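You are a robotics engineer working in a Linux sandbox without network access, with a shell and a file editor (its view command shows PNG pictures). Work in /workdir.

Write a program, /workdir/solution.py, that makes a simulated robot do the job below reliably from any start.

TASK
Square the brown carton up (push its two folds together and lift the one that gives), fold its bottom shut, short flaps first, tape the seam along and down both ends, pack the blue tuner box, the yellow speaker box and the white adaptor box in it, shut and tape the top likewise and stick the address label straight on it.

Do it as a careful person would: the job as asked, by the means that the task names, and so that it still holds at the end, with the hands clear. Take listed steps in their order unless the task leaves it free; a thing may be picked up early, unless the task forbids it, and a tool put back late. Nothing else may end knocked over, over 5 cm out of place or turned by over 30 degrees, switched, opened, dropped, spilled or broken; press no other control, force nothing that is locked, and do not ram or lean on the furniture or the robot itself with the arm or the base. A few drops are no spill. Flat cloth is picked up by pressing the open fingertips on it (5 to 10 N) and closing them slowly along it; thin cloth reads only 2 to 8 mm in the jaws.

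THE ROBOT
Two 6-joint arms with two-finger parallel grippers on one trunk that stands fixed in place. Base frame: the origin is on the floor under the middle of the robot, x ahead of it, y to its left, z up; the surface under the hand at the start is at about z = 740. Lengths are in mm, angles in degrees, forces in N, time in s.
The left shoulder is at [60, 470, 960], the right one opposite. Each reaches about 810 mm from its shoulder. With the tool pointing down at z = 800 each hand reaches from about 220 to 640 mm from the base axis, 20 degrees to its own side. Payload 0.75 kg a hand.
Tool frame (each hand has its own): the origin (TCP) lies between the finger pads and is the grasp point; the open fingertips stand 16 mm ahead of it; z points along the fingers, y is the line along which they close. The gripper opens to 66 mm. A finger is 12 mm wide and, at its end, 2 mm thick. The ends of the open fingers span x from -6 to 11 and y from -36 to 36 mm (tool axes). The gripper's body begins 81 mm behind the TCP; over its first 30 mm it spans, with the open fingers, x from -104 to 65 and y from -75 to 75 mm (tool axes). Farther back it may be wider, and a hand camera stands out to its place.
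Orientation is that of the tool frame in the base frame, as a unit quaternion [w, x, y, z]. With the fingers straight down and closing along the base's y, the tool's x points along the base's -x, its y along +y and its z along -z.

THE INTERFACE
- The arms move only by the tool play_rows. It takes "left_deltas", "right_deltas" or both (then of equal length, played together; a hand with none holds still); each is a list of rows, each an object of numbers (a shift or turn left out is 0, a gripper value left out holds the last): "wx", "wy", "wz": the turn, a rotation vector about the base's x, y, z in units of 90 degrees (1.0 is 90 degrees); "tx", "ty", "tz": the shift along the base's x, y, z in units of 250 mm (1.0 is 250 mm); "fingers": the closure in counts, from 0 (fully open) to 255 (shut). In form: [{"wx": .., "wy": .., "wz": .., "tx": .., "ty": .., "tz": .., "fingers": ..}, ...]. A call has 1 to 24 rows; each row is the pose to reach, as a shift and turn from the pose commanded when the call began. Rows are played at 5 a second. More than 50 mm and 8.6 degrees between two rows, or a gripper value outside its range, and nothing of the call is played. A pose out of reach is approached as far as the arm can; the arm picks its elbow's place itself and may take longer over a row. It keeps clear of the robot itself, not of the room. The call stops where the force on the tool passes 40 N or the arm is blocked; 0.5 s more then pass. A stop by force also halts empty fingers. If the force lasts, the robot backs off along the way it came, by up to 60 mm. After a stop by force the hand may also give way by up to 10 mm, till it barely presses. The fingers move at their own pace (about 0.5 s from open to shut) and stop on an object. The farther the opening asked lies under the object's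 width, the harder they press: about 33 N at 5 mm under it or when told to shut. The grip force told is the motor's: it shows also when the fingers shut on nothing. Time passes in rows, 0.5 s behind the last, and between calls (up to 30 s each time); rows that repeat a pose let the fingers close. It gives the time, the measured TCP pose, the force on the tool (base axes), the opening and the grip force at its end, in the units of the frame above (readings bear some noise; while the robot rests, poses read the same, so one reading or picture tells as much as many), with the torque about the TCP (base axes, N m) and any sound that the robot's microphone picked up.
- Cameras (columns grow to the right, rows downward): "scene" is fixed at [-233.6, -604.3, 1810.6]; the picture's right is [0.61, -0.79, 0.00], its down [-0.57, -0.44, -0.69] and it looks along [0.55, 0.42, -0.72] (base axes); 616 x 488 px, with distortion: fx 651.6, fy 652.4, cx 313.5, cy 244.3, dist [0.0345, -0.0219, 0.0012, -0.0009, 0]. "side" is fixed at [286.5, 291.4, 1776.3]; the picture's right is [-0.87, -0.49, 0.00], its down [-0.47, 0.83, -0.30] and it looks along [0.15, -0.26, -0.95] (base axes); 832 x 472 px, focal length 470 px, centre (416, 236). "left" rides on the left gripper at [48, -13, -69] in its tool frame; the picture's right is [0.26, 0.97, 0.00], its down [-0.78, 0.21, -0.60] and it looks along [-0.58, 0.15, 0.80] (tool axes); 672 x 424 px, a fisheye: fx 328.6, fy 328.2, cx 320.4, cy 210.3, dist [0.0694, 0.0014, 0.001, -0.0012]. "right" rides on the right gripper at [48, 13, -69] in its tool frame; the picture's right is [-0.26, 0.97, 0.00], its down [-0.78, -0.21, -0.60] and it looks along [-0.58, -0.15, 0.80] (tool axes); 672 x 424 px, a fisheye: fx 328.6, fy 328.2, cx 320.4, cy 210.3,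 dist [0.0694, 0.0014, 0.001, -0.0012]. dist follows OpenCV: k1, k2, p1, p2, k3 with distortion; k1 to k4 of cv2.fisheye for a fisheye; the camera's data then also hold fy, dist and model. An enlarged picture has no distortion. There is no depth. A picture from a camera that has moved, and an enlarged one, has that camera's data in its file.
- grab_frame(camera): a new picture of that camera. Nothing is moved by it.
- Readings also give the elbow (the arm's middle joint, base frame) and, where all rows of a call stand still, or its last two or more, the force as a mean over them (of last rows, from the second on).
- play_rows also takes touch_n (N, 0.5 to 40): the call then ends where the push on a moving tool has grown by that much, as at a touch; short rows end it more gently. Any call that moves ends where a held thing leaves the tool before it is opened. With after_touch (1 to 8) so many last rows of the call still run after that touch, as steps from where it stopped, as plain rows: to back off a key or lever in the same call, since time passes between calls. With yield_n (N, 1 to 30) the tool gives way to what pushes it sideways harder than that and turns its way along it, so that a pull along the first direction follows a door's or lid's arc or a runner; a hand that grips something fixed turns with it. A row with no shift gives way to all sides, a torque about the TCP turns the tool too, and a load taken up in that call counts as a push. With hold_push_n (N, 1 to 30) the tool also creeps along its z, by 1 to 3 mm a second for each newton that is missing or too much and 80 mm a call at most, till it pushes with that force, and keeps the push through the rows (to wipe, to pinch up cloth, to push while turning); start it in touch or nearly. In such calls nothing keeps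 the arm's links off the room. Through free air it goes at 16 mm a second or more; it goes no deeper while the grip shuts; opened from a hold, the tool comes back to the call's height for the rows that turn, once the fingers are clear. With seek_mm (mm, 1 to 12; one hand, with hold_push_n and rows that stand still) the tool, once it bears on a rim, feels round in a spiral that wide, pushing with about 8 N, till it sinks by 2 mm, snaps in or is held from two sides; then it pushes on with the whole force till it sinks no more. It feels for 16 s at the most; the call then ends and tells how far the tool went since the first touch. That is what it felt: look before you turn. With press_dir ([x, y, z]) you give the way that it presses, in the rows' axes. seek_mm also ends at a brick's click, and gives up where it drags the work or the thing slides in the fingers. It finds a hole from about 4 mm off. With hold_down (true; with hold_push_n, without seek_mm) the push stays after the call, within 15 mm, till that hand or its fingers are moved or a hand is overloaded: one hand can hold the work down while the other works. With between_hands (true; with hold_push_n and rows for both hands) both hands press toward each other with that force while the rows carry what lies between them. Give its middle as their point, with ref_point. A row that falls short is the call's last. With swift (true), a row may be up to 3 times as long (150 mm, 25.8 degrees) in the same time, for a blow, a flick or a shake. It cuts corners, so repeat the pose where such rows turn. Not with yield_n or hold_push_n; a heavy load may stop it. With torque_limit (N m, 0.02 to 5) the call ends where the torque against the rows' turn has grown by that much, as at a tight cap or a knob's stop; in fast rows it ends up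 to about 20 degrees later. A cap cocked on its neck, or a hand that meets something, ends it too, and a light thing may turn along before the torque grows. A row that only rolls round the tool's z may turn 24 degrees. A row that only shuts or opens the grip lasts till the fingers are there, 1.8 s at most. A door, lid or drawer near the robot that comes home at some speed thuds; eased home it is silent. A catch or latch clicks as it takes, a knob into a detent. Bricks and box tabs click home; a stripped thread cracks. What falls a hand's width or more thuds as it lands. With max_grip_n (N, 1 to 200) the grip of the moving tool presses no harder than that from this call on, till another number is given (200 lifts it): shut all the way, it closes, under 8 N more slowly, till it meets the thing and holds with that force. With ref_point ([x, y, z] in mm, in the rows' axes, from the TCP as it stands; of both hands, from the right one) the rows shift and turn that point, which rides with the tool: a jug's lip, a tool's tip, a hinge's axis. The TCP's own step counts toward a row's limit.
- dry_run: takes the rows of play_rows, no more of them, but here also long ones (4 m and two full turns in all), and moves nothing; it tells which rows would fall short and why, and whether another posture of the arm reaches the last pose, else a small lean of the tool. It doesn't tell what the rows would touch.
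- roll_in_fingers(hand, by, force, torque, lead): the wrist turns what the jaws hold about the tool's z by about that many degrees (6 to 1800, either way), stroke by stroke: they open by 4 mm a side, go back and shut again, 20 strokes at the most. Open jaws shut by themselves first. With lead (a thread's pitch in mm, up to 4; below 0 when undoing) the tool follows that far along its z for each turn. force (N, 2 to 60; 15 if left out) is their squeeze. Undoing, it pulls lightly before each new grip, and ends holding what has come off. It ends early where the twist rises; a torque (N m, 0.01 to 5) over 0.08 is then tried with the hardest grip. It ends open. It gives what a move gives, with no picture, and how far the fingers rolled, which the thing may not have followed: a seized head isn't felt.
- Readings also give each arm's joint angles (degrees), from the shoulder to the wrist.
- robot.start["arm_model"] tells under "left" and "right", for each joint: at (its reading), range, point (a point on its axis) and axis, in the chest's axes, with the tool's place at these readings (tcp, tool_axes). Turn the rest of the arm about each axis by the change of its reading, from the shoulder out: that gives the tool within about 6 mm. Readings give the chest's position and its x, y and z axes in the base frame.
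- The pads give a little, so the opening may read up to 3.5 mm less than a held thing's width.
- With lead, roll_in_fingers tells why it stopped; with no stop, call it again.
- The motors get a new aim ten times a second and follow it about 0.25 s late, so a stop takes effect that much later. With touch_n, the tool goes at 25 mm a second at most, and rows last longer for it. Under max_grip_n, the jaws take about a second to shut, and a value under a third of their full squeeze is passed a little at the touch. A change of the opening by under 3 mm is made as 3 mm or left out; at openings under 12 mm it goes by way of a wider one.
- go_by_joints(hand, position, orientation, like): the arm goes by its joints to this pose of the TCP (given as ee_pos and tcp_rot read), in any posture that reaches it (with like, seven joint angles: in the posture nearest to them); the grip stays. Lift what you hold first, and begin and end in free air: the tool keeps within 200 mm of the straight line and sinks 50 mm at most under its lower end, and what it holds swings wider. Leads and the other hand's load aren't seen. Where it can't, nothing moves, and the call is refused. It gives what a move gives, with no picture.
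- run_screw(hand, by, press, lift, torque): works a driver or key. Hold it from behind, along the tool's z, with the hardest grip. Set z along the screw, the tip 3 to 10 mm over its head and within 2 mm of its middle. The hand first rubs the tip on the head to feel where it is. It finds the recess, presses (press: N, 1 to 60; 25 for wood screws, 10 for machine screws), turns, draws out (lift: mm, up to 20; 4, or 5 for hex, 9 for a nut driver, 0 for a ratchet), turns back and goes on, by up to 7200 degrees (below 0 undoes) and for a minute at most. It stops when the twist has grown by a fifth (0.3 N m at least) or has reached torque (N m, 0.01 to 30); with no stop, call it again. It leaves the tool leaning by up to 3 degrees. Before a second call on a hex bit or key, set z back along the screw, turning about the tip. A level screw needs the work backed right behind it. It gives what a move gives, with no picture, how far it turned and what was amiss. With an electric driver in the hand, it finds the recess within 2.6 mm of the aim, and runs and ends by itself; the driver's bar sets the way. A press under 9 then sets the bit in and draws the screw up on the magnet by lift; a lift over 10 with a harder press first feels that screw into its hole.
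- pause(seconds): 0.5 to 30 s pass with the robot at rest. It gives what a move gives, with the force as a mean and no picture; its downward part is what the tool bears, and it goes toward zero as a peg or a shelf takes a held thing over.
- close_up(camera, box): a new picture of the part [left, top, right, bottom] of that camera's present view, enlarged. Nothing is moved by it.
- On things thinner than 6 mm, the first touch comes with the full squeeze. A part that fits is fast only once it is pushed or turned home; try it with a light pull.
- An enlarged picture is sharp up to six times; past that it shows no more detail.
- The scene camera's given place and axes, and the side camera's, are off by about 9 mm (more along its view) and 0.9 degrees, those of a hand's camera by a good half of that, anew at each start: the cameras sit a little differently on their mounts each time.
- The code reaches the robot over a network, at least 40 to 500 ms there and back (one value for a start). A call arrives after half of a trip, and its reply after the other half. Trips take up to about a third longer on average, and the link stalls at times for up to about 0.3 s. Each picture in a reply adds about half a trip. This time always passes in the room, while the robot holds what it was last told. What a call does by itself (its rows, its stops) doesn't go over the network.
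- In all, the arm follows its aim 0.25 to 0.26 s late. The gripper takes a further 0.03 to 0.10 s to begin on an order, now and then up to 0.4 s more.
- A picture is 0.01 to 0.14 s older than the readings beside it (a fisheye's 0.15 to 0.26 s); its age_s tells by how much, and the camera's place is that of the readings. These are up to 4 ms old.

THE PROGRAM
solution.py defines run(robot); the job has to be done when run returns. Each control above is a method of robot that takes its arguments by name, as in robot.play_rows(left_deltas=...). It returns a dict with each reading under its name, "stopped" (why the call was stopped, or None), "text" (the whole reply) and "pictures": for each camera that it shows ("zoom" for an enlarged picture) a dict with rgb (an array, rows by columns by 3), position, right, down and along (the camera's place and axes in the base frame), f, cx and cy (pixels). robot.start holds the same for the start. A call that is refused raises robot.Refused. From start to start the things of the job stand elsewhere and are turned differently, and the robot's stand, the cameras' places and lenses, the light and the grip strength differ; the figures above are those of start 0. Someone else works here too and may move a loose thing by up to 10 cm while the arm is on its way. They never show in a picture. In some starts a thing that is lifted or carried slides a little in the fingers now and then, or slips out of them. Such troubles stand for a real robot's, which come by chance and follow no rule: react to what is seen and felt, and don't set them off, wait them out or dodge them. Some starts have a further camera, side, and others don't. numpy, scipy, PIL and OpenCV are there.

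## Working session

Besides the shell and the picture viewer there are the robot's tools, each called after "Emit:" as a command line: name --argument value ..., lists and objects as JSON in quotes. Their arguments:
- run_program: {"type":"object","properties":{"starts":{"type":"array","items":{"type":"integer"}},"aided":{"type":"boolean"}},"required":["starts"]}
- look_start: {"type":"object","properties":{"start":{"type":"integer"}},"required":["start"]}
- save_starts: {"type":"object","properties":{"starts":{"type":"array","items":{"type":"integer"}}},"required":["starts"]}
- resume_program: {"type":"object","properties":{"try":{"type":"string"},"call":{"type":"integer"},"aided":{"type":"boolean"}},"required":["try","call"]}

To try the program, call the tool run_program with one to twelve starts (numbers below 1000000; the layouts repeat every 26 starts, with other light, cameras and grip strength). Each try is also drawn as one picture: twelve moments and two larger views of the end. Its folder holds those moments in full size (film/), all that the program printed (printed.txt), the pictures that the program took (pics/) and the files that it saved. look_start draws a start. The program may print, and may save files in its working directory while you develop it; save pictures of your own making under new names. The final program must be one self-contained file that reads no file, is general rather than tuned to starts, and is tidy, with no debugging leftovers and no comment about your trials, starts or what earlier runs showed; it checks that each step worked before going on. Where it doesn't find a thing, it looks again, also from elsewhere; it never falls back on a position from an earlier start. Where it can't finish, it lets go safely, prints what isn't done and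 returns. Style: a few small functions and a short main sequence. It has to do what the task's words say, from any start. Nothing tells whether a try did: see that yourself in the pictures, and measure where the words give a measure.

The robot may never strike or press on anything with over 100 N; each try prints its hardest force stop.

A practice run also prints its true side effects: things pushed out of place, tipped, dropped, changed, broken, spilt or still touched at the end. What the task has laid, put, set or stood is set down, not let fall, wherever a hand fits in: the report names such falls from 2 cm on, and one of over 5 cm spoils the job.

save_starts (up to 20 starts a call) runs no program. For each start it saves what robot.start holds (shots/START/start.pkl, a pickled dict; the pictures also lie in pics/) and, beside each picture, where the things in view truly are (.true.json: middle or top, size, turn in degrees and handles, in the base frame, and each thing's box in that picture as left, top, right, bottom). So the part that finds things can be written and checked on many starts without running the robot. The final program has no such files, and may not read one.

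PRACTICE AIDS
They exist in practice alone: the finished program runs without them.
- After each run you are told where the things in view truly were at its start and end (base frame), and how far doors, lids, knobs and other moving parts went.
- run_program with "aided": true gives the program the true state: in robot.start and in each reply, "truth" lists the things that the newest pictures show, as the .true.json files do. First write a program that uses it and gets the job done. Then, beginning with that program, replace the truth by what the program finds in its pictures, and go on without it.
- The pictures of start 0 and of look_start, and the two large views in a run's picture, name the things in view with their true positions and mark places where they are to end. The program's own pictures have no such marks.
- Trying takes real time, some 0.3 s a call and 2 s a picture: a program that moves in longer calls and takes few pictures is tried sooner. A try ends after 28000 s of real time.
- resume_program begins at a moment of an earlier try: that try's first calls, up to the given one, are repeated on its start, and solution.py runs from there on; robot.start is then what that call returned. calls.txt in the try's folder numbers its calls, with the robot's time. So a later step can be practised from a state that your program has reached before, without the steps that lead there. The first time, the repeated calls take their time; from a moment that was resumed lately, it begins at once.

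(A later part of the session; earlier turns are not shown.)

Emit:
resume_program --try "068_start30" --call 308 --aided true

```text
start 30: the program ran to its end; ended at 914 s after 75 calls; force stops 0; side effects: none; picture: runs/070_start30/film.png
truly, at the start (base frame, mm): brown carton middle [458.0, -10.0, 743.0], turned -92.0 degrees; blue tuner box middle [468.0, 311.0, 768.0], turned 90.0 degrees; brown carton inside top [413.0, -7.0, 829.0], turned -92.0 degrees; yellow speaker box middle [563.0, 305.0, 766.0], turned 86.0 degrees; white adaptor box middle [663.0, 298.0, 772.0], turned 83.0 degrees; address label middle [537.0, -365.0, 823.0], turned -90.0 degrees; brown carton front bottom flap middle [364.0, -6.0, 742.0], turned to -0.1 degrees (shut 90.0, open 0.0); brown carton left bottom flap middle [369.0, 29.0, 749.0], turned to 0.1 degrees (shut 90.0, open 0.0); brown carton back bottom flap middle [357.0, -176.0, 753.0], turned to 0.0 degrees (shut 90.0, open 0.0); brown carton right bottom flap middle [360.0, -211.0, 747.0], turned to -0.0 degrees (shut 90.0, open 0.0); brown carton left wall middle [459.0, 25.0, 749.0], turned to 2.0 degrees (shut 90.0, open 0.0); brown carton back wall middle [451.0, -179.0, 753.0], turned to 178.0 degrees (shut 90.0, open 0.0); brown carton right wall middle [449.0, -215.0, 747.0], turned to 2.0 degrees (shut 90.0, open 0.0); brown carton left top flap middle [549.0, 22.0, 749.0], turned to 0.1 degrees (shut 90.0, open 0.0); brown carton front top flap middle [551.0, -13.0, 742.0], turned to -0.1 degrees (shut 90.0, open 0.0); brown carton back top flap middle [545.0, -183.0, 753.0], turned to 0.0 degrees (shut 90.0, open 0.0)
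truly, at the end (base frame, mm): brown carton middle [483.0, -9.0, 792.0], turned -90.0 degrees; blue tuner box middle [396.0, 49.0, 767.0], turned 179.0 degrees; brown carton inside top [396.0, -8.0, 748.0], turned -90.0 degrees; yellow speaker box middle [395.0, 62.0, 805.0], turned -2.0 degrees; white adaptor box middle [394.0, -22.0, 770.0], turned 179.0 degrees; address label middle [537.0, -365.0, 823.0], turned -90.0 degrees; brown carton right top flap middle [395.0, -133.0, 882.0], turned to 0.7 degrees (shut 90.0, open 0.0); brown carton left top flap middle [397.0, 111.0, 882.0], turned to -1.1 degrees (shut 90.0, open 0.0); brown carton back top flap middle [309.0, -14.0, 886.0], turned to -0.1 degrees (shut 90.0, open 0.0); brown carton front top flap middle [482.0, -9.0, 886.0], turned to 0.7 degrees (shut 90.0, open 0.0); brown carton right wall middle [395.0, -133.0, 792.0], turned to 87.8 degrees (shut 90.0, open 0.0); brown carton left wall middle [397.0, 110.0, 792.0], turned to 87.8 degrees (shut 90.0, open 0.0); brown carton back wall middle [309.0, -14.0, 792.0], turned to 92.2 degrees (shut 90.0, open 0.0); brown carton right bottom flap middle [394.0, -90.0, 746.0], turned to 90.0 degrees (shut 90.0, open 0.0); brown carton left bottom flap middle [398.0, 67.0, 746.0], turned to 89.9 degrees (shut 90.0, open 0.0); brown carton back bottom flap middle [353.0, -14.0, 742.0], turned to 90.2 degrees (shut 90.0, open 0.0)
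truly, parts that move: brown carton front bottom flap turns from 90 (shut) to 0 (open) degrees: -0.1 at the start, -2.5 to 90.4 on the way, 90.2 at the end; brown carton left bottom flap turns from 90 (shut) to 0 (open) degrees: 0.1 at the start, -0.3 to 165 on the way, 89.9 at the end; brown carton back bottom flap turns from 90 (shut) to 0 (open) degrees: 0 at the start, -11.4 to 90.4 on the way, 90.2 at the end; brown carton right bottom flap turns from 90 (shut) to 0 (open) degrees: -0 at the start, -0 to 164.4 on the way, 90 at the end; brown carton left wall turns from 90 (shut) to 0 (open) degrees: 2 at the start, 2 to 135 on the way, 87.8 at the end; brown carton back wall turns from 90 (shut) to 0 (open) degrees: 178 at the start, 45 to 178 on the way, 92.2 at the end; brown carton right wall turns from 90 (shut) to 0 (open) degrees: 2 at the start, 2 to 135 on the way, 87.8 at the end; brown carton left top flap turns from 90 (shut) to 0 (open) degrees: 0.1 at the start, -1.6 to 0.1 on the way, -1.1 at the end
```

```bash
cd /workdir && wc -l p/*.py && cat p/a_geo.py p/b_arm.py p/c_see.py
```

```text
  174 p/a_geo.py
  194 p/b_arm.py
  163 p/c_see.py
  168 p/d_things.py
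  189 p/e_bot.py
  246 p/f_carton.py
  212 p/g_flaps.py
  210 p/h_tape.py
  145 p/i_pack.py
 1701 total
"""Squares up a flat carton, shuts and tapes its bottom, packs three boxes, shuts and tapes its top and labels it.

Lengths are in mm, angles in degrees, forces in N. Poses and frames are 4 x 4 matrices in the base frame.
A solid is an array of blocks, a block is its eight corners.
"""
import contextlib
import copy
import itertools
import re

import cv2
import numpy as np
from scipy.optimize import least_squares
from scipy.spatial.transform import Rotation


class Trouble(Exception):
    """A step did not go as it should."""


def check(worked, complaint):
    if not worked:
        raise Trouble(complaint)


def attempt(step, *arguments, tries=3):
    """Every step starts from what was last seen, so one that went wrong can be taken again."""
    for _ in range(tries - 1):
        try:
            return step(*arguments)
        except Trouble as trouble:
            print('%s again: %s' % (step.__name__, trouble))
    return step(*arguments)


# ---------------------------------------------------------------- geometry

X, Y, Z = np.eye(3)
NONE = np.zeros(3)
TIP = 17.0
CUBE = np.array(list(itertools.product((-0.5, 0.5), repeat=3)))
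inv = np.linalg.inv
norm = np.linalg.norm


def cos(angle):
    return np.cos(np.radians(angle))


def sin(angle):
    return np.sin(np.radians(angle))


def bearing(x, y):
    return np.degrees(np.arctan2(y, x))


def wrap(angle, period=360):
    return (angle + period / 2) % period - period / 2


def unit(v):
    return np.asarray(v, float) / norm(v)


def pose(place, axes=np.eye(3)):
    T = np.eye(4)
    T[:3, :3], T[:3, 3] = axes, place
    return T


def shift(x=0.0, y=0.0, z=0.0):
    return pose([x, y, z])


def rx(angle):
    c, s = cos(angle), sin(angle)
    return np.array([[1, 0, 0, 0], [0, c, -s, 0], [0, s, c, 0], [0, 0, 0, 1]])


def ry(angle):
    c, s = cos(angle), sin(angle)
    return np.array([[c, 0, s, 0], [0, 1, 0, 0], [-s, 0, c, 0], [0, 0, 0, 1]])


def rz(angle):
    c, s = cos(angle), sin(angle)
    return np.array([[c, -s, 0, 0], [s, c, 0, 0], [0, 0, 1, 0], [0, 0, 0, 1]])


def level(x, y, z, yaw=0.0):
    return shift(x, y, z) @ rz(yaw)


def yaw_of(T):
    """The turn about the vertical of a frame whose y lies level."""
    return bearing(T[1, 1], -T[0, 1])


def put(T, points):
    return np.asarray(points, float) @ T[:3, :3].T + T[:3, 3]


def up(T, height):
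    return shift(z=height) @ T


def back(T, distance):
    return T @ shift(z=-distance)


def about(point, turn):
    return pose(point) @ turn @ pose(-np.asarray(point, float))


def twist(step):
    """A shift and a rotation vector as a matrix."""
    return pose(step[:3], Rotation.from_rotvec(np.radians(step[3:6])).as_matrix())


def between(A, B):
    """The shift and the rotation vector, in base axes, that lead from one pose to another."""
    return np.r_[B[:3, 3] - A[:3, 3], np.degrees(Rotation.from_matrix(B[:3, :3] @ A[:3, :3].T).as_rotvec())]


def moved(T, step):
    return pose(T[:3, 3] + step[:3], twist(step)[:3, :3] @ T[:3, :3])


def blend(A, B, share):
    return moved(A, share * between(A, B))


def apart(A, B):
    step = between(A, B)
    return norm(step[:3]), norm(step[3:])


def near(A, B, mm, deg):
    far, angle = apart(A, B)
    return far < mm and angle < deg


def hand(tip, heading=0.0, lean=0.0, roll=0.0):
    """The tool pose with the fingertips at `tip`, pointing down but for `lean` toward `heading`.
    Without roll the fingers close across the heading and the camera trails."""
    return pose(tip) @ rz(heading) @ ry(180 - lean) @ rz(roll) @ shift(z=-TIP)


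def block(centre, size):
    return CUBE * size + centre


def planes(solid):
    """Outward normals and offsets of the blocks' faces."""
    a, b, c = (solid[:, corners] for corners in ([0, 4, 0, 2, 0, 1], [1, 5, 1, 3, 2, 3], [2, 6, 4, 6, 4, 5]))
    normals = np.cross(b - a, c - a)
    normals *= np.sign((normals * (a - solid.mean(1, keepdims=True))).sum(2, keepdims=True)) / norm(normals, axis=2, keepdims=True)
    return normals, (normals * a).sum(2, keepdims=True)


def distance(points, solid):
    """How far at least each point is from the nearest block."""
    normals, offsets = planes(solid)
    return (normals @ points.T - offsets).max(1).min(0)


def first_hit(rays, solid):
    """How far, in its own length, each ray from the origin gets before it meets a block."""
    normals, offsets = planes(solid)
    rate = normals @ rays.T + 1e-12
    reach = offsets / rate
    enter, leave = np.where(rate < 0, reach, 0).max(1), np.where(rate > 0, reach, np.inf).min(1)
    return np.where(enter < leave, enter, np.inf).min(0)
from a_geo import *


# ---------------------------------------------------------------- one arm

LIMITS = np.array([[-174, -103, 3, -174, -104, -174], [174, 69, 177, 174, 125, 174]], float)
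UPPER_ARM, FOREARM, HAND = np.array([59.6, 0, 300]), 300.0, 199.8
PARK = np.array([0, -20, 105, 0, 80, 0.0])
OPEN = 66.0
SAG = np.array([0, 0.173, 0.09, 0.40, 0.186, 0])
STICTION = np.array([0.153, 0.443, 0.45, 0.12, 0.21, 0.146])
STIFFNESS = np.array([135, 320, 330, 140, 300, 20])
HAND_BALLS = np.array([[0, 52, -85, 28], [0, -52, -85, 28], [0, 0, -85, 28], [0, 0, -120, 32], [-82, 0, -118, 40],
                       [50, 0, -76, 24], [0, 0, -165, 42], [0, 0, -205, 45]], float)

HAND_CORNERS = np.array([[0, 76, -100], [0, -76, -100], [-110, 0, -92], [-110, 0, -145]], float)


class Arm:
    """Kinematics of one arm, and the command that takes its soft joints where they are wanted.
    Joint angles are the true ones: the readings plus the offsets that the survey finds."""

    def __init__(self, name, start):
        self.name, self.side = name, 1 if name == 'left' else -1
        self.shoulder = np.array([60, 470 * self.side, 960.0])
        self.offset = np.zeros(6)
        self.take(None)
        self.read(start)
        self.give_in()
        self.command = self.aim(self.q)
        self.mount = self.given_mount = inv(self.fk(self.q)) @ camera_pose(start['pictures'][name])
        self.cast, self.past_fingers = NONE, np.float32(1)

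    def read(self, reply):
        self.reading = np.delete(np.array(reply[self.name + '_joint angles'], float), 2)
        self.gap = reply[self.name + '_finger_gap']

    def take(self, thing, grasp=None, weight=0.0):
        """Notes what the hand holds, that thing's frame in the tool, its mass and where it was taken."""
        self.holds, self.grasp, self.load, self.tip = thing, grasp, weight, TIP * Z
        self.taken_at = self.goal() if thing else None

    def lose(self):
        """What has slipped out lies somewhere under where it was."""
        thing, last = self.holds, self.at() @ self.grasp
        thing.frame = level(*last[:2, 3], thing.frame[2, 3], yaw_of(last))
        self.take(None)

    def give_in(self):
        """After a stop the robot holds the arm where it has got to."""
        self.q = self.reading + self.offset
        self.command = self.fk(self.reading)
        self.drag, self.push, self.checks = np.zeros(6), NONE, 0

    def chain(self, q):
        """A point on each joint's axis, the axes and the tool pose."""
        m = -self.side
        waist = pose(self.shoulder) @ rz(m * q[0])
        elbow = waist @ ry(q[1]) @ pose(UPPER_ARM) @ ry(q[2] - 90)
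        wrist = elbow @ shift(FOREARM) @ rx(m * q[3])
        flange = wrist @ ry(q[4])
        frames = np.array([waist, waist, elbow, wrist, wrist, flange])
        axes = frames[range(6), :3, [2, 1, 1, 0, 1, 0]] * np.array([[m], [1], [1], [m], [1], [m]])
        return frames[:, :3, 3], axes, flange @ rx(m * q[5]) @ shift(HAND) @ ry(90)

    def fk(self, q):
        return self.chain(q)[2]

    def ik(self, T, like):
        """The joint angles for a tool pose that lie nearest to `like`; None if it is out of reach."""
        m, upper, bend = -self.side, norm(UPPER_ARM), bearing(UPPER_ARM[2], UPPER_ARM[0])
        w = T[:3, 3] - HAND * T[:3, 2] - self.shoulder
        d = norm(w)
        if not 60 < d < upper + FOREARM - 0.5:
            return None
        waist = bearing(w[0], w[1])
        lift = bearing(w[2], norm(w[:2])) - np.degrees(np.arccos((upper ** 2 + d * d - FOREARM ** 2) / (2 * upper * d))) - bend
        elbow = np.degrees(np.arccos((d * d - upper ** 2 - FOREARM ** 2) / (2 * upper * FOREARM))) + bend
        W = (rz(waist) @ ry(lift + elbow - 90)).T[:3, :3] @ (T @ ry(-90))[:3, :3]
        options = np.array([[m * waist, lift, elbow, m * bearing(-s * W[2, 0], s * W[1, 0]),
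                             s * bearing(W[0, 0], norm(W[0, 1:])), m * bearing(s * W[0, 2], s * W[0, 1])] for s in (1, -1)])
        options = like + wrap(options - like)
        return options[np.abs(options - like).sum(1).argmin()]

    def line(self, q, goal, rows):
        """Joint angles along a straight line to a pose, or along a line in joint space; None if a limit is met."""
        if goal.ndim == 1:
            return list(np.linspace(q, goal, rows + 1)[1:])
        start, path = self.fk(q), []
        for i in range(rows):
            q = self.ik(blend(start, goal, (i + 1) / rows), q)
            if q is None or (q < LIMITS[0]).any() or (q > LIMITS[1]).any():
                return None
            path.append(q)
        return path

    def follow(self, poses, bend=1):
        """Joint angles at short steps through these poses, the wrist bent this way all along; None if there are none."""
        start = self.ik(poses[0], np.array([0, 0, 90, 0, 90, 0.0]))
        if start is None:
            return None
        if start[4] * bend < 0:
            start = start * [1, 1, 1, 1, -1, 1] + [0, 0, 0, 180, 0, 180]
        path = [wrap(start)]
        for T in poses:
            far, angle = apart(self.fk(path[-1]), T)
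            line = self.line(path[-1], T, int(max(far / 40, angle / 10)) + 1)
            if line is None or min(q[4] * bend for q in line) < 6:
                return None
            path += line

    def ease(self, poses, bend=1):
        """By about how many degrees the joints keep off their limits, a straight wrist and a straight elbow along
        these poses, and by how many mm the hand keeps off the platform that the robot stands on."""
        path = self.follow(poses, bend)
        if path is None:
            return -np.inf
        corners = np.concatenate([put(self.fk(q - self.offset), HAND_CORNERS) for q in path])
        return min((path - LIMITS[0]).min(), (LIMITS[1] - path).min(), (path[:, 4] * bend).min() - 6, path[:, 2].min() - 22,
                   np.maximum(corners[:, 0] - 186, corners[:, 2] - 838).min())

    def torques(self, q):
        """What the arm's weight, its load and the wanted push put on each joint, in N m."""
        points, axes, tool = self.chain(q)

        def of(place, force):
            return (axes * np.cross(place - points, force)).sum(1) / 1000
        down = -9.81 * Z
        weight = (of(0.25 * points[1] + 0.75 * points[2], 0.79 * down) * [1, 1, 0, 0, 0, 0]
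                  + of(0.38 * points[2] + 0.62 * points[3], 0.73 * down) * [1, 1, 1, 0, 0, 0] + of(put(tool, -75 * Z), 0.955 * down))
        return weight, of(tool[:3, 3], self.load * down), of(put(tool, self.tip), self.push)

    def aim(self, q):
        """The pose to command so that the joints come to rest at q."""
        weight, load, push = self.torques(q)
        friction = (STICTION + [0, 0.087 * abs(weight[1] + load[1]), 0, 0, 0, 0]) * self.drag
        return self.fk(q - self.offset - SAG * weight + friction + np.degrees((push - load) / STIFFNESS))

    def rows(self, path, pushes, gap):
        """The rows for one call along these joint angles."""
        origin, rows = self.command, []
        for q, self.push in zip(path, pushes):
            self.drag, self.q = np.clip(self.drag + (q - self.q) / 0.15, -1, 1), q
            goal = self.aim(q)
            far, angle = apart(self.command, goal)
            self.command = blend(self.command, goal, 1 / max(1, far / 49.5, angle / 8.5))
            step = between(origin, self.command) / [250, 250, 250, 90, 90, 90]
            rows.append(dict(zip(('tx', 'ty', 'tz', 'wx', 'wy', 'wz'), step.tolist())))
            if gap is not None:
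                rows[-1]['fingers'] = round(255 * (1 - gap / OPEN))
        return rows

    def check_command(self):
        """In free air, what the arm misses its goal by is mostly an error in the command that it is thought to hold."""
        self.checks += 1
        self.command = moved(self.command, between(self.fk(self.q - self.offset), self.fk(self.reading)) * max(1 / self.checks, 0.25))

    def at(self):
        return self.fk(self.reading + self.offset)

    def goal(self):
        return self.fk(self.q)

    def balls(self, q):
        """Spheres (x, y, z, radius) that cover the forearm, the hand and what it holds."""
        points, _, tool = self.chain(q)
        fingers = [[0, s * (self.gap / 2 + y), z, r] for s in (1, -1) for y, z, r in ((1, 11, 7), (7, -12, 15), (13, -45, 27))]
        local = np.vstack([fingers, HAND_BALLS])
        if self.holds:
            local = np.vstack([local, np.c_[put(self.grasp, self.holds.balls[:, :3]), self.holds.balls[:, 3]]])
        forearm = np.linspace(points[2], points[3], 6)[:-1]
        return np.vstack([np.c_[put(tool, local[:, :3]), local[:, 3]], np.c_[forearm, [45] * 5]])

    def to(self, *goals, gap=None, push=None):
        """An order for Bot.move: poses or joint angles to pass, the fingers' gap, and the force to end with."""
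        return self, goals, gap, push


def easiest(plans, ease, enough=12):
    """The first of these plans that is easy enough, else the easiest."""
    best, chosen = -np.inf, None
    for plan in plans:
        if ease(plan) > best:
            best, chosen = ease(plan), plan
        if best >= enough:
            break
    check(chosen is not None, 'a pose is out of reach')
    return chosen


def camera_pose(picture):
    u, _, v = np.linalg.svd(np.column_stack([picture['right'], picture['down'], picture['along']]))
    return pose(picture['position'], u @ v)
from b_arm import *


# ---------------------------------------------------------------- seeing

EDGES = np.array([(i, i | bit) for i in range(8) for bit in (1, 2, 4) if not i & bit])

# A colour is a range of tones (log red/green, log green/blue, log brightness) from lit to shaded, and a tolerance.
BROWN = (0.20, 0.31, 5.0), (0.33, 0.55, 4.0), (0.09, 0.14, 1.2)
BLUE = (-0.31, -0.34, 4.9), (-0.48, -0.47, 4.2), (0.13, 0.12, 0.9)
YELLOW = (0.16, 0.8, 5.1), (0.2, 1.1, 4.4), (0.1, 0.25, 1.0)
WHITE = (0.01, 0.03, 5.6), (0.02, 0.06, 4.9), (0.09, 0.09, 0.35)
PAPER = (0.01, 0.01, 5.7), (0.01, 0.01, 5.3), (0.09, 0.07, 0.35)
RED = (0.5, 0.0, 4.9), (1.05, 0.12, 4.2), (0.25, 0.14, 1.0)
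TAPE = (0.38, 0.68, 4.9), (0.43, 0.82, 4.2), (0.1, 0.18, 1.0)
GLOSSY_TAPE = (0.3, 0.22, 4.6), (0.46, 0.8, 4.1), (0.11, 0.16, 1.0)
GREEN = (-0.30, 0.12, 4.8), (-0.38, 0.15, 4.2), (0.12, 0.1, 1.0)


def sample(image, pixels):
    flat = pixels.astype(np.float32).reshape(-1, 2)
    padded = np.pad(flat, ((0, 1000 - len(flat) % 1000), (0, 0))).reshape(-1, 1000, 2)
    values = cv2.remap(image, padded, None, cv2.INTER_LINEAR)
    return values.reshape(-1, *image.shape[2:])[:len(flat)].reshape(pixels.shape[:-1] + image.shape[2:])


class View:
    """A hand camera's picture, with the joint readings that it was taken at."""

    def __init__(self, picture, arm, other):
        self.arm, self.lens = arm, {key: picture[key] for key in ('f', 'fy', 'cx', 'cy', 'dist')}
        self.reading = arm.ik(camera_pose(picture) @ inv(arm.given_mount), arm.reading)
        if self.reading is None:
            self.reading = arm.reading
        self.rgb = cv2.GaussianBlur(picture['rgb'].astype(np.float32), (0, 0), 0.7)
        self.others = other.balls(other.reading + other.offset)
        self.settle()

    def settle(self):
        """Works out where the camera truly was, and masks what the robot hides."""
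        self.frame = self.arm.fk(self.reading + self.arm.offset) @ self.arm.mount
        self.clear = np.pad(np.ones(np.subtract(self.rgb.shape[:2], 4), np.float32), 2) * self.arm.past_fingers
        for centre, radius in zip(self.local(self.others[:, :3]), self.others[:, 3]):
            if centre[2] > 0:
                cv2.circle(self.clear, self.project(centre).astype(int).tolist(), int(1.3 * radius * self.lens['f'] / norm(centre)), 0, -1)

    def local(self, points):
        return put(inv(self.frame), points)

    def project(self, points):
        """Pixels of points in the camera's own frame."""
        k, lens = self.lens['dist'], self.lens
        radius = np.hypot(points[..., 0], points[..., 1]) + 1e-9
        angle = np.arctan2(radius, points[..., 2])
        square = np.minimum(angle, 1.5) ** 2
        scale = angle * (1 + square * (k[0] + square * (k[1] + square * (k[2] + square * k[3])))) / radius
        return points[..., :2] * scale[..., None] * [lens['f'], lens['fy']] + [lens['cx'], lens['cy']]

    def shows(self, points):
        """For each point, whether it lies in the picture and the robot doesn't hide it."""
        return sample(self.clear, self.project(self.local(points))) > 0.99

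    def tones(self):
        log = np.log(self.rgb + 8)
        return np.stack([log[..., 0] - log[..., 1], log[..., 1] - log[..., 2], log.mean(2)], 2) - self.arm.cast

    def like(self, *colours):
        """For each pixel, from 0 to 1, how well it matches one of these colours."""
        tones, best = self.tones(), 0
        for lit, shaded, tolerance in colours:
            off, span = (tones - lit) / tolerance, np.subtract(shaded, lit) / tolerance
            off -= np.clip(off @ span / (span @ span), 0, 1)[..., None] * span
            best = np.maximum(best, np.exp(-(off ** 2).sum(2)))
        return best.astype(np.float32)


def on_edges(solid, spots):
    corners = solid.reshape(-1, 3)
    first, second, share = spots
    return corners[first] + (corners[second] - corners[first]) * share[:, None]


def outline(view, solid, spacing):
    """Spots on the outline of a solid in the camera's frame, with their pixels and outward normals."""
    corners = solid.reshape(-1, 3)
    ends = (EDGES + 8 * np.arange(len(solid))[:, None, None]).reshape(-1, 2)
    counts = np.round(norm(corners[ends[:, 0]] - corners[ends[:, 1]], axis=1) / spacing).astype(int)
    spots = (*np.repeat(ends, counts, 0).T, np.concatenate([(np.arange(n) + 0.5) / max(n, 1) for n in counts]))
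    points = on_edges(solid, spots)
    aside = np.cross(points, corners[spots[1]] - corners[spots[0]])
    aside *= norm(points, axis=1, keepdims=True) / (norm(aside, axis=1, keepdims=True) + 1e-9) / view.lens['f']
    hit = np.array([np.isfinite(first_hit(points + pixels * aside, solid)) for pixels in (-2, -0.3, 0.3, 2)])
    keep = (hit[0] == hit[1]) & (hit[2] == hit[3]) & (hit[1] != hit[2])
    points, aside = points[keep], (aside * np.where(hit[1], 1, -1)[:, None])[keep]
    pixels = view.project(points)
    normals = view.project(points + aside) - pixels
    return tuple(part[keep] for part in spots), pixels, normals / norm(normals, axis=1, keepdims=True)


def find_edges(view, like, solid, reach, spacing):
    """Where the picture has an edge of the right colour within `reach` pixels of the outline."""
    spots, pixels, normals = outline(view, solid, spacing)
    steps = np.arange(-reach - 3, reach + 3.01, 0.5)
    lines = pixels[:, None] + normals[:, None] * steps[:, None]
    alike, clear, rgb = sample(like, lines), sample(view.clear, lines), sample(view.rgb, lines)
    strength = (norm(rgb[:, 8:-4] - rgb[:, 4:-8], axis=2) * np.clip(alike[:, :-12] - alike[:, 12:], 0, 1)
                * clear[:, :-12] * clear[:, 12:])
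    best = strength.argmax(1)
    good = np.nonzero((strength.max(1) > 5) & (best > 0) & (best < strength.shape[1] - 1))[0]
    before, peak, after = (strength[good, best[good] + i] for i in (-1, 0, 1))
    offsets = steps[6 + best[good]] + 0.25 * (before - after) / (before - 2 * peak + after - 1e-9)
    visible = (sample(view.clear, pixels) > 0.99).sum()
    return tuple(part[good] for part in spots), pixels[good] + normals[good] * offsets[:, None], normals[good], visible


def misses(view, solid, edges):
    spots, pixels, normals, _ = edges
    return ((view.project(on_edges(solid, spots)) - pixels) * normals).sum(1)


def adjust(views, model, edges, x, sigma, scale):
    """Least squares on the edges found, with little weight on those that miss by more than `scale` pixels."""
    def cost(x):
        off = np.concatenate([misses(*each) for each in zip(views, model(x), edges)]) / scale
        return np.r_[0.5 * np.sign(off) * np.sqrt(np.log1p(off ** 2)), x / sigma]
    return least_squares(cost, x, x_scale=sigma, max_nfev=12).x


def fit(views, likes, model, sigma, reaches, x=None, spacing=8.0):
    """Varies x by about sigma till the solids of model(x), one for each view, lie on the edges seen.
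    Gives x and the share of the visible outline that was found."""
    sigma = np.array(sigma, float)
    x = np.zeros(len(sigma)) if x is None else x
    for reach in reaches:
        edges = [find_edges(*each, reach, spacing) for each in zip(views, likes, model(x))]
        x = adjust(views, model, edges, x, sigma, max(0.7, reach / 5))
    found = sum((np.abs(misses(*each)) < 2).sum() for each in zip(views, model(x), edges))
    return x, found / max(sum(each[3] for each in edges), 25)


def contrast(view, like, solid, shifts, cell):
    """For each shift of the solid, how much of its outline parts this colour from another, and how much is in view."""
    spots, _, normals = outline(view, solid, max(cell, 1.5) * 1.5)
    points = on_edges(solid, spots)
    pixels = view.project(points + shifts[:, None])
    across = normals * (1 + 0.7 * cell * view.lens['f'] / norm(points, axis=1, keepdims=True))
    clear = sample(view.clear, pixels - across) * sample(view.clear, pixels + across)
    return np.array([((sample(like, pixels - across) - sample(like, pixels + across)) * clear).sum(1), clear.sum(1), clear.sum(1) * 0 + len(points)])


def search(views, likes, solid, frame, span, turns, cell):
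    """The level shift and turn of a frame at which the solid stands out best."""
    steps = np.arange(-int(span / cell), int(span / cell) + 1) * cell
    shifts = np.array([(x, y, 0) for x in steps for y in steps])
    best = -np.inf, frame
    for turn in turns:
        turned = about(frame[:3, 3], rz(turn)) @ frame
        parted, clear, whole = sum(contrast(view, like, view.local(put(turned, solid)), shifts @ view.frame[:3, :3], cell)
                                   for view, like in zip(views, likes))
        score = parted / (clear + 0.2 * whole + 1)
        if score.max() > best[0]:
            best = score.max(), pose(shifts[score.argmax()]) @ turned
    return best[1]
```

```bash
cd /workdir && cat p/d_things.py p/e_bot.py
```

```text
from c_see import *


# ---------------------------------------------------------------- the things of the job

TABLE, BOARD = 740.0, 748.0
LENGTH, WIDTH, HALF, FLAP, CARD = 240.0, 170.0, 50.7, 86.5, 4.0
FRONT, LEFT, BACK, RIGHT = range(4)
TOP = HALF + CARD / 2
LYING = ry(-90)


def panel(side, wall=90.0, angle=0.0):
    """The frame of an upper flap: on the middle of its crease, x out along the flap, z off its inner face.
    The carton's frame lies in its middle, with y along the seam and z up; `wall` is the angle at its left fold."""
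    slant = np.array([sin(wall), -cos(wall), 0])
    way, middle = [(Y, -slant * WIDTH), (slant, Y * LENGTH), (-Y, slant * WIDTH), (-slant, -Y * LENGTH)][side]
    inward = np.cross(way, Z)
    crease = middle / 2 - inward * CARD / 2 + Z * (HALF - CARD * (side % 2))
    return pose(crease, np.column_stack([Z, -way, inward])) @ ry(-angle)


def carton_shape(angles):
    """Walls and flaps, from the wall angle, the four upper flaps' angles and the lower flaps' common one."""
    wall, lower, blocks = angles[0], angles[5], []
    for side, upper in enumerate(angles[1:5]):
        width, half = (LENGTH, WIDTH)[side % 2], HALF - CARD * (side % 2)
        flap = block([FLAP / 2, 0, 0], [FLAP, width - 6, CARD])
        blocks += [put(panel(side, wall), block([-half, 0, 0], [2 * half, width, CARD])),
                   put(panel(side, wall, upper), flap), put(panel(side, wall, lower), flap) * [1, 1, -1]]
    return np.array(blocks)


def disc(centre, radius, height, parts=12):
    side = 2 * radius * np.tan(np.pi / 2 / parts)
    return [put(pose(centre) @ rz(180 * i / parts), block(NONE, [1.99 * radius, side, height])) for i in range(parts)]


class Thing:
    """Something of known shape and colour, and where it is thought to be."""

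    def __init__(self, name, colours, shape, frame, angles=(), balls=((0, 0, 0, 10),)):
        self.name, self.colours, self.shape, self.frame = name, colours, shape, frame
        self.angles, self.balls, self.usual_place = np.array(angles, float), np.array(balls, float), frame[:2, 3]

    def blocks(self, angles=None):
        return self.shape(self.angles if angles is None else angles) if callable(self.shape) else np.array(self.shape)

    def solid(self):
        return put(self.frame, self.blocks())

    def place(self):
        return self.frame[:3, 3]


def locate(thing, views, span, turns, cell, give=()):
    """Looks for a thing within `span` and these turns of where it is thought to be, its angles within `give`.
    Gives its frame, its angles and the share of its outline that was found."""
    likes = [view.like(*thing.colours) for view in views]
    start = search(views, likes, thing.blocks(), thing.frame, span, turns, cell)
    start = search(views, likes, thing.blocks(), start, 15, range(-6, 7, 3), 5)
    foot = thing.solid()[..., 2].min()

    def state(x):
        frame, blocks = moved(start, np.r_[x[:2], 0, 0, 0, x[2]]), thing.blocks(thing.angles + x[3:])
        return up(frame, foot - put(frame, blocks)[..., 2].min()), blocks

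    def model(x):
        solid = put(*state(x))
        return [view.local(solid) for view in views]
    sigma = np.r_[10, 10, 5, np.maximum(give, 1e-3)]
    x, found = fit(views, likes, model, sigma, (20, 14, 9, 5, 3) if len(give) else (9, 5, 3), spacing=8 if len(give) else 4)
    return state(x)[0], thing.angles + x[3:], found


def likeliest(thing, former, views, give):
    """Searches ever wider. A place far off, or the thing's former state, has to fit the pictures clearly better."""
    best = 0, None, None
    for area in (24, (-6, 0, 6), 8), (132, range(-40, 41, 8), 12), (224, range(-90, 90, 10), 14):
        for guess, doubt in ((thing, 0), (former, 0.04)) if former else ((thing, 0),):
            frame, angles, found = locate(guess, views, *area, give)
            found -= doubt + apart(frame, guess.frame)[0] / 2000
            best = (found, frame, angles) if found > best[0] else best
        if best[0] > 0.68:
            break
    return best


# ---------------------------------------------------------------- calibration

SURVEY = np.array([[19, -32, 123, 27, 80, -6], [94, -26, 145, -70, 57, -26], [74, -7, 128, -27, 32, 87],
                   [45, 7, 95, 16, 66, 8], [1, 42, 77, 73, 98, 67], [-1, 3, 143, 85, 66, -20]], float)
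FINGER = np.array([[x, y, z] for xs, ys, z in (((-13.3, 14.6), (36.9, 49.2), -15), ((-2.4, 8), (34, 35.9), 16.9))
                   for x in xs for y in ys])


def find_mount(arm, views):
    """Where the camera truly sits, from the fingers: they are what stays dark in all its pictures."""
    view = copy.copy(views[0])
    view.rgb = np.max([each.rgb for each in views], 0)
    light = view.rgb.mean(2)
    bright, dark = np.median(light[:100]), np.percentile(light[150:], 15)
    like = np.clip(3 * ((bright + dark) / 2 - light) / (bright - dark) + 0.5, 0, 1).astype(np.float32)
    view.clear = np.ones_like(like)
    fingers = put(inv(arm.mount), [FINGER, FINGER * [1, -1, 1]])
    shifts = np.array(list(itertools.product(np.arange(-16.0, 17, 2), repeat=3)))
    rough = shifts[contrast(view, like, fingers, shifts, 1.2)[0].argmax()]
    x, _ = fit([view], [like], lambda x: [put(twist(x), fingers)], [4, 4, 7, 0.35, 0.35, 0.35], (10, 6, 3, 3), np.r_[rough, NONE], 1.5)
    arm.mount = arm.mount @ inv(twist(x))
    arm.past_fingers = cv2.erode((like < 0.5).astype(np.float32), np.ones((7, 7)))


def find_cast(arm, views, carton):
    """How this camera tints the carton's brown."""
    spots = put(carton.frame, [(7, y, z) for y in range(-150, 151, 10) for z in range(-100, 101, 10)])
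    tones = [sample(view.tones(), pixels)[sample(view.clear, pixels) > 0.99]
             for view in views for pixels in [view.project(view.local(spots))]]
    arm.cast = arm.cast + np.median(np.concatenate(tones), 0) - BROWN[0]


def own_edges(view, like, carton):
    """The flat carton's edges in one view, however far off its camera's place still is."""
    frame = search([view], [like], carton.blocks(), carton.frame, 70, range(-8, 9, 4), 10)
    solid = view.local(put(frame, carton.blocks()))
    x, _ = fit([view], [like], lambda x: [put(twist(x), solid)], [30, 30, 30, 4, 4, 4], (18, 12, 7, 4))
    return find_edges(view, like, put(twist(x), solid), 3, 8)


def reconcile(arms, pairs, carton, edges=None):
    """Finds the joints' offsets, the cameras' mounts and the things' places that make these pairs of view and thing agree.
    The flat carton may lie a little on a board. Gives the share of the outlines that is then found."""
    things = list(dict.fromkeys(thing for _, thing in pairs))
    views, shapes = [view for view, _ in pairs], {thing: thing.blocks() for thing in things}

    def state(x):
        return ({arm: (arm.offset + part[:6], about(TIP * Z, twist(part[6:])) @ arm.mount) for arm, part in zip(arms, x[:24].reshape(2, -1))},
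                {thing: moved(thing.frame, part) for thing, part in zip(things, x[24:].reshape(-1, 6))})

    def model(x):
        hands, frames = state(x)
        cameras = {view: inv(view.arm.fk(view.reading + hands[view.arm][0]) @ hands[view.arm][1]) for view in set(views)}
        return [put(cameras[view] @ frames[thing], shapes[thing]) for view, thing in pairs]
    sigma = np.concatenate([[1.5, 1.5, 1.5, 3, 3, 3, 0.7, 0.7, 0.7, 0.4, 0.4, 0.4]] * 2 + [
        [30, 30, 1.5, 0.3, 0.3, 5] if thing is carton and not edges else [30, 30, 0.1, 0.01, 0.01, 5] for thing in things])
    x = np.zeros(len(sigma))
    for scale in (40, 8) if edges else ():
        x = adjust(views, model, edges, x, sigma, scale)
    x, found = fit(views, [view.like(*thing.colours) for view, thing in pairs], model, sigma, (6, 3) if edges else (8, 5, 3), x)
    hands, frames = state(x)
    for arm, (offset, arm.mount) in hands.items():
        arm.q, arm.offset = arm.q + offset - arm.offset, offset
    for thing in things:
        thing.frame = frames[thing]
    for view in set(views):
        view.settle()
    return found


def calibrate(arms, views, carton):
    """Finds the flat carton and, by it, how the arms and cameras truly stand."""
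    for arm in arms:
        find_mount(arm, [view for view in views if view.arm is arm])
    for view in views:
        view.settle()
    carton.frame = search(views, [view.like(BROWN) for view in views], carton.blocks(), carton.frame, 225, range(-32, 33, 8), 25)
    for arm in arms:
        find_cast(arm, [view for view in views if view.arm is arm], carton)
    return reconcile(arms, [(view, carton) for view in views], carton, [own_edges(view, view.like(BROWN), carton) for view in views])
from d_things import *


# ---------------------------------------------------------------- the robot at its table

ROOM = np.array([block([500, 0, BOARD - 50], [2000, 3000, 100]), block([-100, 0, 738], [580, 3000, 200]),
                 block([60, 470, 850], [140, 140, 380]), block([60, -470, 850], [140, 140, 380])])
SIGHT = unit([0, -0.22, 1])
VANTAGES = (-130, 220, 380), (-30, 150, 450), (-220, 120, 330)
CLOSE = (-110, 0, 290), (-140, 90, 380), (-40, -60, 420)


def poised(bend):
    """An arm clear of the table, its wrist bent by this much."""
    return np.array([10, -30, 120, 0, bend, 0.0])


class Bot:
    """Both arms, and the things that they have to keep clear of."""

    def __init__(self, robot):
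        self.robot = robot
        self.left, self.right = self.arms = [Arm(name, robot.start) for name in ('left', 'right')]
        self.things, self.heard, self.gun_place = {}, [], None

    def other(self, arm):
        return self.right if arm is self.left else self.left

    def call(self, control, arms, **arguments):
        """A control that moves these arms."""
        try:
            reply = getattr(self.robot, control)(**arguments)
        except self.robot.Refused as refusal:
            for arm in arms:
                arm.give_in()
            raise Trouble(str(refusal))
        for arm in self.arms:
            arm.read(reply)
        self.heard += ', '.join(re.findall(r'^heard: (.*)', reply['text'], re.M)).split(', ')
        for arm in self.arms:
            if arm.holds and arm.gap < 15:
                arm.lose()
        trouble = reply['stopped'] or ''.join(re.findall(r'^\w+ hand out of reach.*', reply['text'], re.M))
        if trouble:
            for arm in arms:
                arm.give_in()
            raise Trouble(trouble)

    def paths(self, orders, mm, deg):
        """Joint angles, row by row, that take the arms through their goals in step with each other."""
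        paths = [[arm.q] for arm, *_ in orders]
        for leg in range(max(len(goals) for _, goals, *_ in orders)):
            def lines(rows):
                found = [arm.line(path[-1], goals[min(leg, len(goals) - 1)], rows) for path, (arm, goals, *_) in zip(paths, orders)]
                if None in found:
                    raise Trouble('a pose is out of reach')
                return found
            sizes = [np.divide(apart(arm.fk(a), arm.fk(b)), (mm, deg)).max()
                     for (arm, *_), path, line in zip(orders, paths, lines(8)) for a, b in zip(path[-1:] + line, line)]
            paths = [path + line for path, line in zip(paths, lines(max(1, int(np.ceil(8 * max(sizes))))))]
        return [path[1:] for path in paths]

    def move(self, *orders, mm=36, deg=6.5, free=False, rest=0, **options):
        """Plays orders made by Arm.to, by at most mm and deg a row, and then `rest` still rows."""
        paths, rest = self.paths(orders, mm, deg), max(rest, 2 * free)
        pushes = [list(np.linspace(arm.push, arm.push if push is None else push, len(path) + 1)[1:])
                  for (arm, _, _, push), path in zip(orders, paths)]
        paths, pushes = ([each + each[-1:] * rest for each in lists] for lists in (paths, pushes))
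        for part in np.array_split(range(len(paths[0])), -(-len(paths[0]) // 24)):
            rows = {arm.name + '_deltas': arm.rows([path[i] for i in part], [push[i] for i in part], gap)
                    for (arm, _, gap, _), path, push in zip(orders, paths, pushes)}
            self.call('play_rows', [arm for arm, *_ in orders], **rows, **options)
        for arm, *_ in orders if free else ():
            if np.abs(arm.reading + arm.offset - arm.q).max() > 8:
                self.swing(arm, arm.q)
            arm.check_command()

    def swing(self, arm, q):
        """By the robot's own joint move, for where rows have left the arm in another posture."""
        arm.q, arm.push, arm.checks = q, NONE, 0
        arm.command = arm.aim(q)
        x, y, z, w = Rotation.from_matrix(arm.command[:3, :3]).as_quat().tolist()
        self.call('go_by_joints', [arm], hand=arm.name, position=arm.command[:3, 3].tolist(), orientation=[w, x, y, z],
                  like=np.insert(q - arm.offset, 2, 0).tolist())

    def grip(self, arms, gap, **options):
        """A flap that slides between the closing fingers stops the call, so it is repeated."""
        for _ in range(5):
            with contextlib.suppress(Trouble):
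                return self.move(*(arm.to(arm.q, gap=gap) for arm in arms), rest=3, **options)
        raise Trouble('the fingers are stuck')

    def clearances(self, arm, path):
        """How far the arm is from everything else at each of these joint angles, and its wrist from over its shoulder."""
        solid = np.concatenate([ROOM] + [thing.solid() for thing in self.things.values() if thing is not arm.holds])
        balls, other = np.array([arm.balls(q) for q in path]), self.other(arm).balls(self.other(arm).q)
        room = distance(balls[..., :3].reshape(-1, 3), solid).reshape(len(path), -1)
        mutual = (norm(balls[:, :, None, :3] - other[:, :3], axis=3) - other[:, 3]).min(2)
        ahead = [put(ry(q[1]) @ pose(UPPER_ARM) @ ry(q[2] - 90), FOREARM * X)[0] for q in path]
        return np.minimum((np.minimum(room, mutual) - balls[..., 3]).min(1), np.subtract(ahead, 60))

    def margin(self, arm, route):
        """By how much a route through these joint angles keeps the clearance that it should; that is less near its ends."""
        path = np.concatenate([np.linspace(a, b, 2 + int(np.abs(b - a).max() / 4)) for a, b in zip([arm.q] + route, route)])
        clear, way = self.clearances(arm, path), np.r_[0, np.cumsum(np.abs(np.diff(path, axis=0)).max(1))]
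        return (clear - np.minimum(35, np.minimum(clear[0] + way, clear[-1] + way[-1] - way))).min()

    def bend_over(self, arm, **options):
        """Takes the wrist to the other side of straight, with no row ending near that singular posture."""
        way = -np.sign(arm.q[4])
        self.travel(arm, poised(-20 * way), **options)
        self.move(arm.to(poised(arm.offset[4] - 2.1 * way)), deg=4)
        self.move(arm.to(poised(arm.offset[4] + 6.1 * way)), mm=48, deg=8.4)
        self.move(arm.to(poised(20 * way)), deg=4, free=True)

    def travel(self, arm, *poses, gap=None, bend=1, **options):
        """Through free air to these joint angles, or to the first pose in a posture that can follow the others."""
        path = poses if poses[0].ndim == 1 else arm.follow(poses, bend)
        check(path is not None, 'a pose is out of reach')
        q = path[0]
        if q[4] * arm.q[4] < 0:
            self.bend_over(arm, **options)
        routes, best = [[q]], (-np.inf, None)
        for lift in -np.array([[0, 12, 0, 0, 0, 0], [0, 25, 0, 0, 0, 0], [0, 10, 20, 0, 0, 0], [0, 45, 0, 0, 0, 0]]):
            home = np.r_[PARK[:3], arm.q[3:]] + lift, np.r_[PARK[:3], q[3:]] + lift
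            routes += [[(arm.q + q) / 2 + lift, q], [arm.q + lift, q + lift, q], [arm.q + lift, *home, q + lift, q]]
        for route in routes:
            best = max(best, (self.margin(arm, route), route), key=lambda each: each[0])
            if best[0] > -1:
                break
        if best[0] < -30:
            raise Trouble('no free way for the %s arm' % arm.name)
        self.move(arm.to(*best[1], gap=gap, push=NONE), free=True, **options)

    def look(self, arm):
        return View(self.robot.grab_frame(camera=arm.name)['pictures'][arm.name], arm, self.other(arm))

    def vantage(self, arm, target, offset):
        """The easiest posture that aims the open hand's camera at a point from this offset, mirrored for the right arm."""
        def facing(v):
            return rz(bearing(v[0], v[1])) @ ry(bearing(v[2], norm(v[:2])))
        for inward in np.arange(0, 0.8, 0.1):
            eye = target + np.multiply(offset, [1, arm.side, 1])
            eye[:2] += inward * (arm.shoulder - eye)[:2]
            poses = [pose(eye) @ facing(target - eye) @ rz(180 + roll) @ inv(facing(arm.mount[:3, :3] @ SIGHT)) @ pose(-arm.mount[:3, 3])
                     for roll in range(-80, 81, 20)]
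            postures = [arm.follow([T])[0] for T in poses if arm.ease([T]) > 5]
            postures = [q for q in postures if self.clearances(arm, [q])[0] > 25]
            if postures:
                return min(postures, key=lambda q: norm(q[3:] - PARK[3:]))
        raise Trouble('no place to look from')

    def look_at(self, arms, target, offset):
        for arm in arms:
            self.travel(arm, self.vantage(arm, target, offset), gap=OPEN)
        return [self.look(arm) for arm in arms]

    def find(self, thing, arms, views=None, offsets=VANTAGES, give=(), enough=0.6, former=None):
        """Sees where a thing is: near where it is thought to be, else farther round, else from elsewhere, else round its usual place."""
        usual = copy.copy(thing)
        usual.frame = shift(*thing.usual_place - thing.place()[:2]) @ thing.frame
        for guess, offset in [(thing, None)] * bool(views) + list(itertools.product((thing, usual), offsets)):
            views = views if offset is None else self.look_at(arms, guess.place(), offset)
            found, frame, angles = likeliest(guess, former, views, give)
            if found > enough:
                thing.frame, thing.angles, self.things[thing.name] = frame, angles, thing
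                return
        raise Trouble('the %s is not to be found' % thing.name)

    def confirm(self, thing, arm, gap=None, **options):
        """A last look before a thing is touched, as someone may have moved it; if in doubt, a better one."""
        before, q = thing.frame, arm.q
        for views in [self.look(arm)], None:
            self.find(thing, [arm], views, **options)
            unmoved = near(before, thing.frame, 9, 7)
            if unmoved:
                break
        check(unmoved, 'the %s has been moved' % thing.name)
        thing.frame = before
        if arm.q is not q:
            self.travel(arm, q, gap=gap)

    def withdraw(self, arm):
        """Stops pushing, opens fingers that only pinch, and draws the hand back and up as far as it can."""
        with contextlib.suppress(Trouble):
            self.move(arm.to(arm.q, push=NONE, gap=None if arm.holds or not 1 < arm.gap < 40 else 40), rest=3)
        for way in (-25 * arm.goal()[:3, 2] * (not arm.holds), 50 * Z, 50 * Z):
            with contextlib.suppress(Trouble):
                self.move(arm.to(pose(way) @ arm.goal()), mm=12)
```

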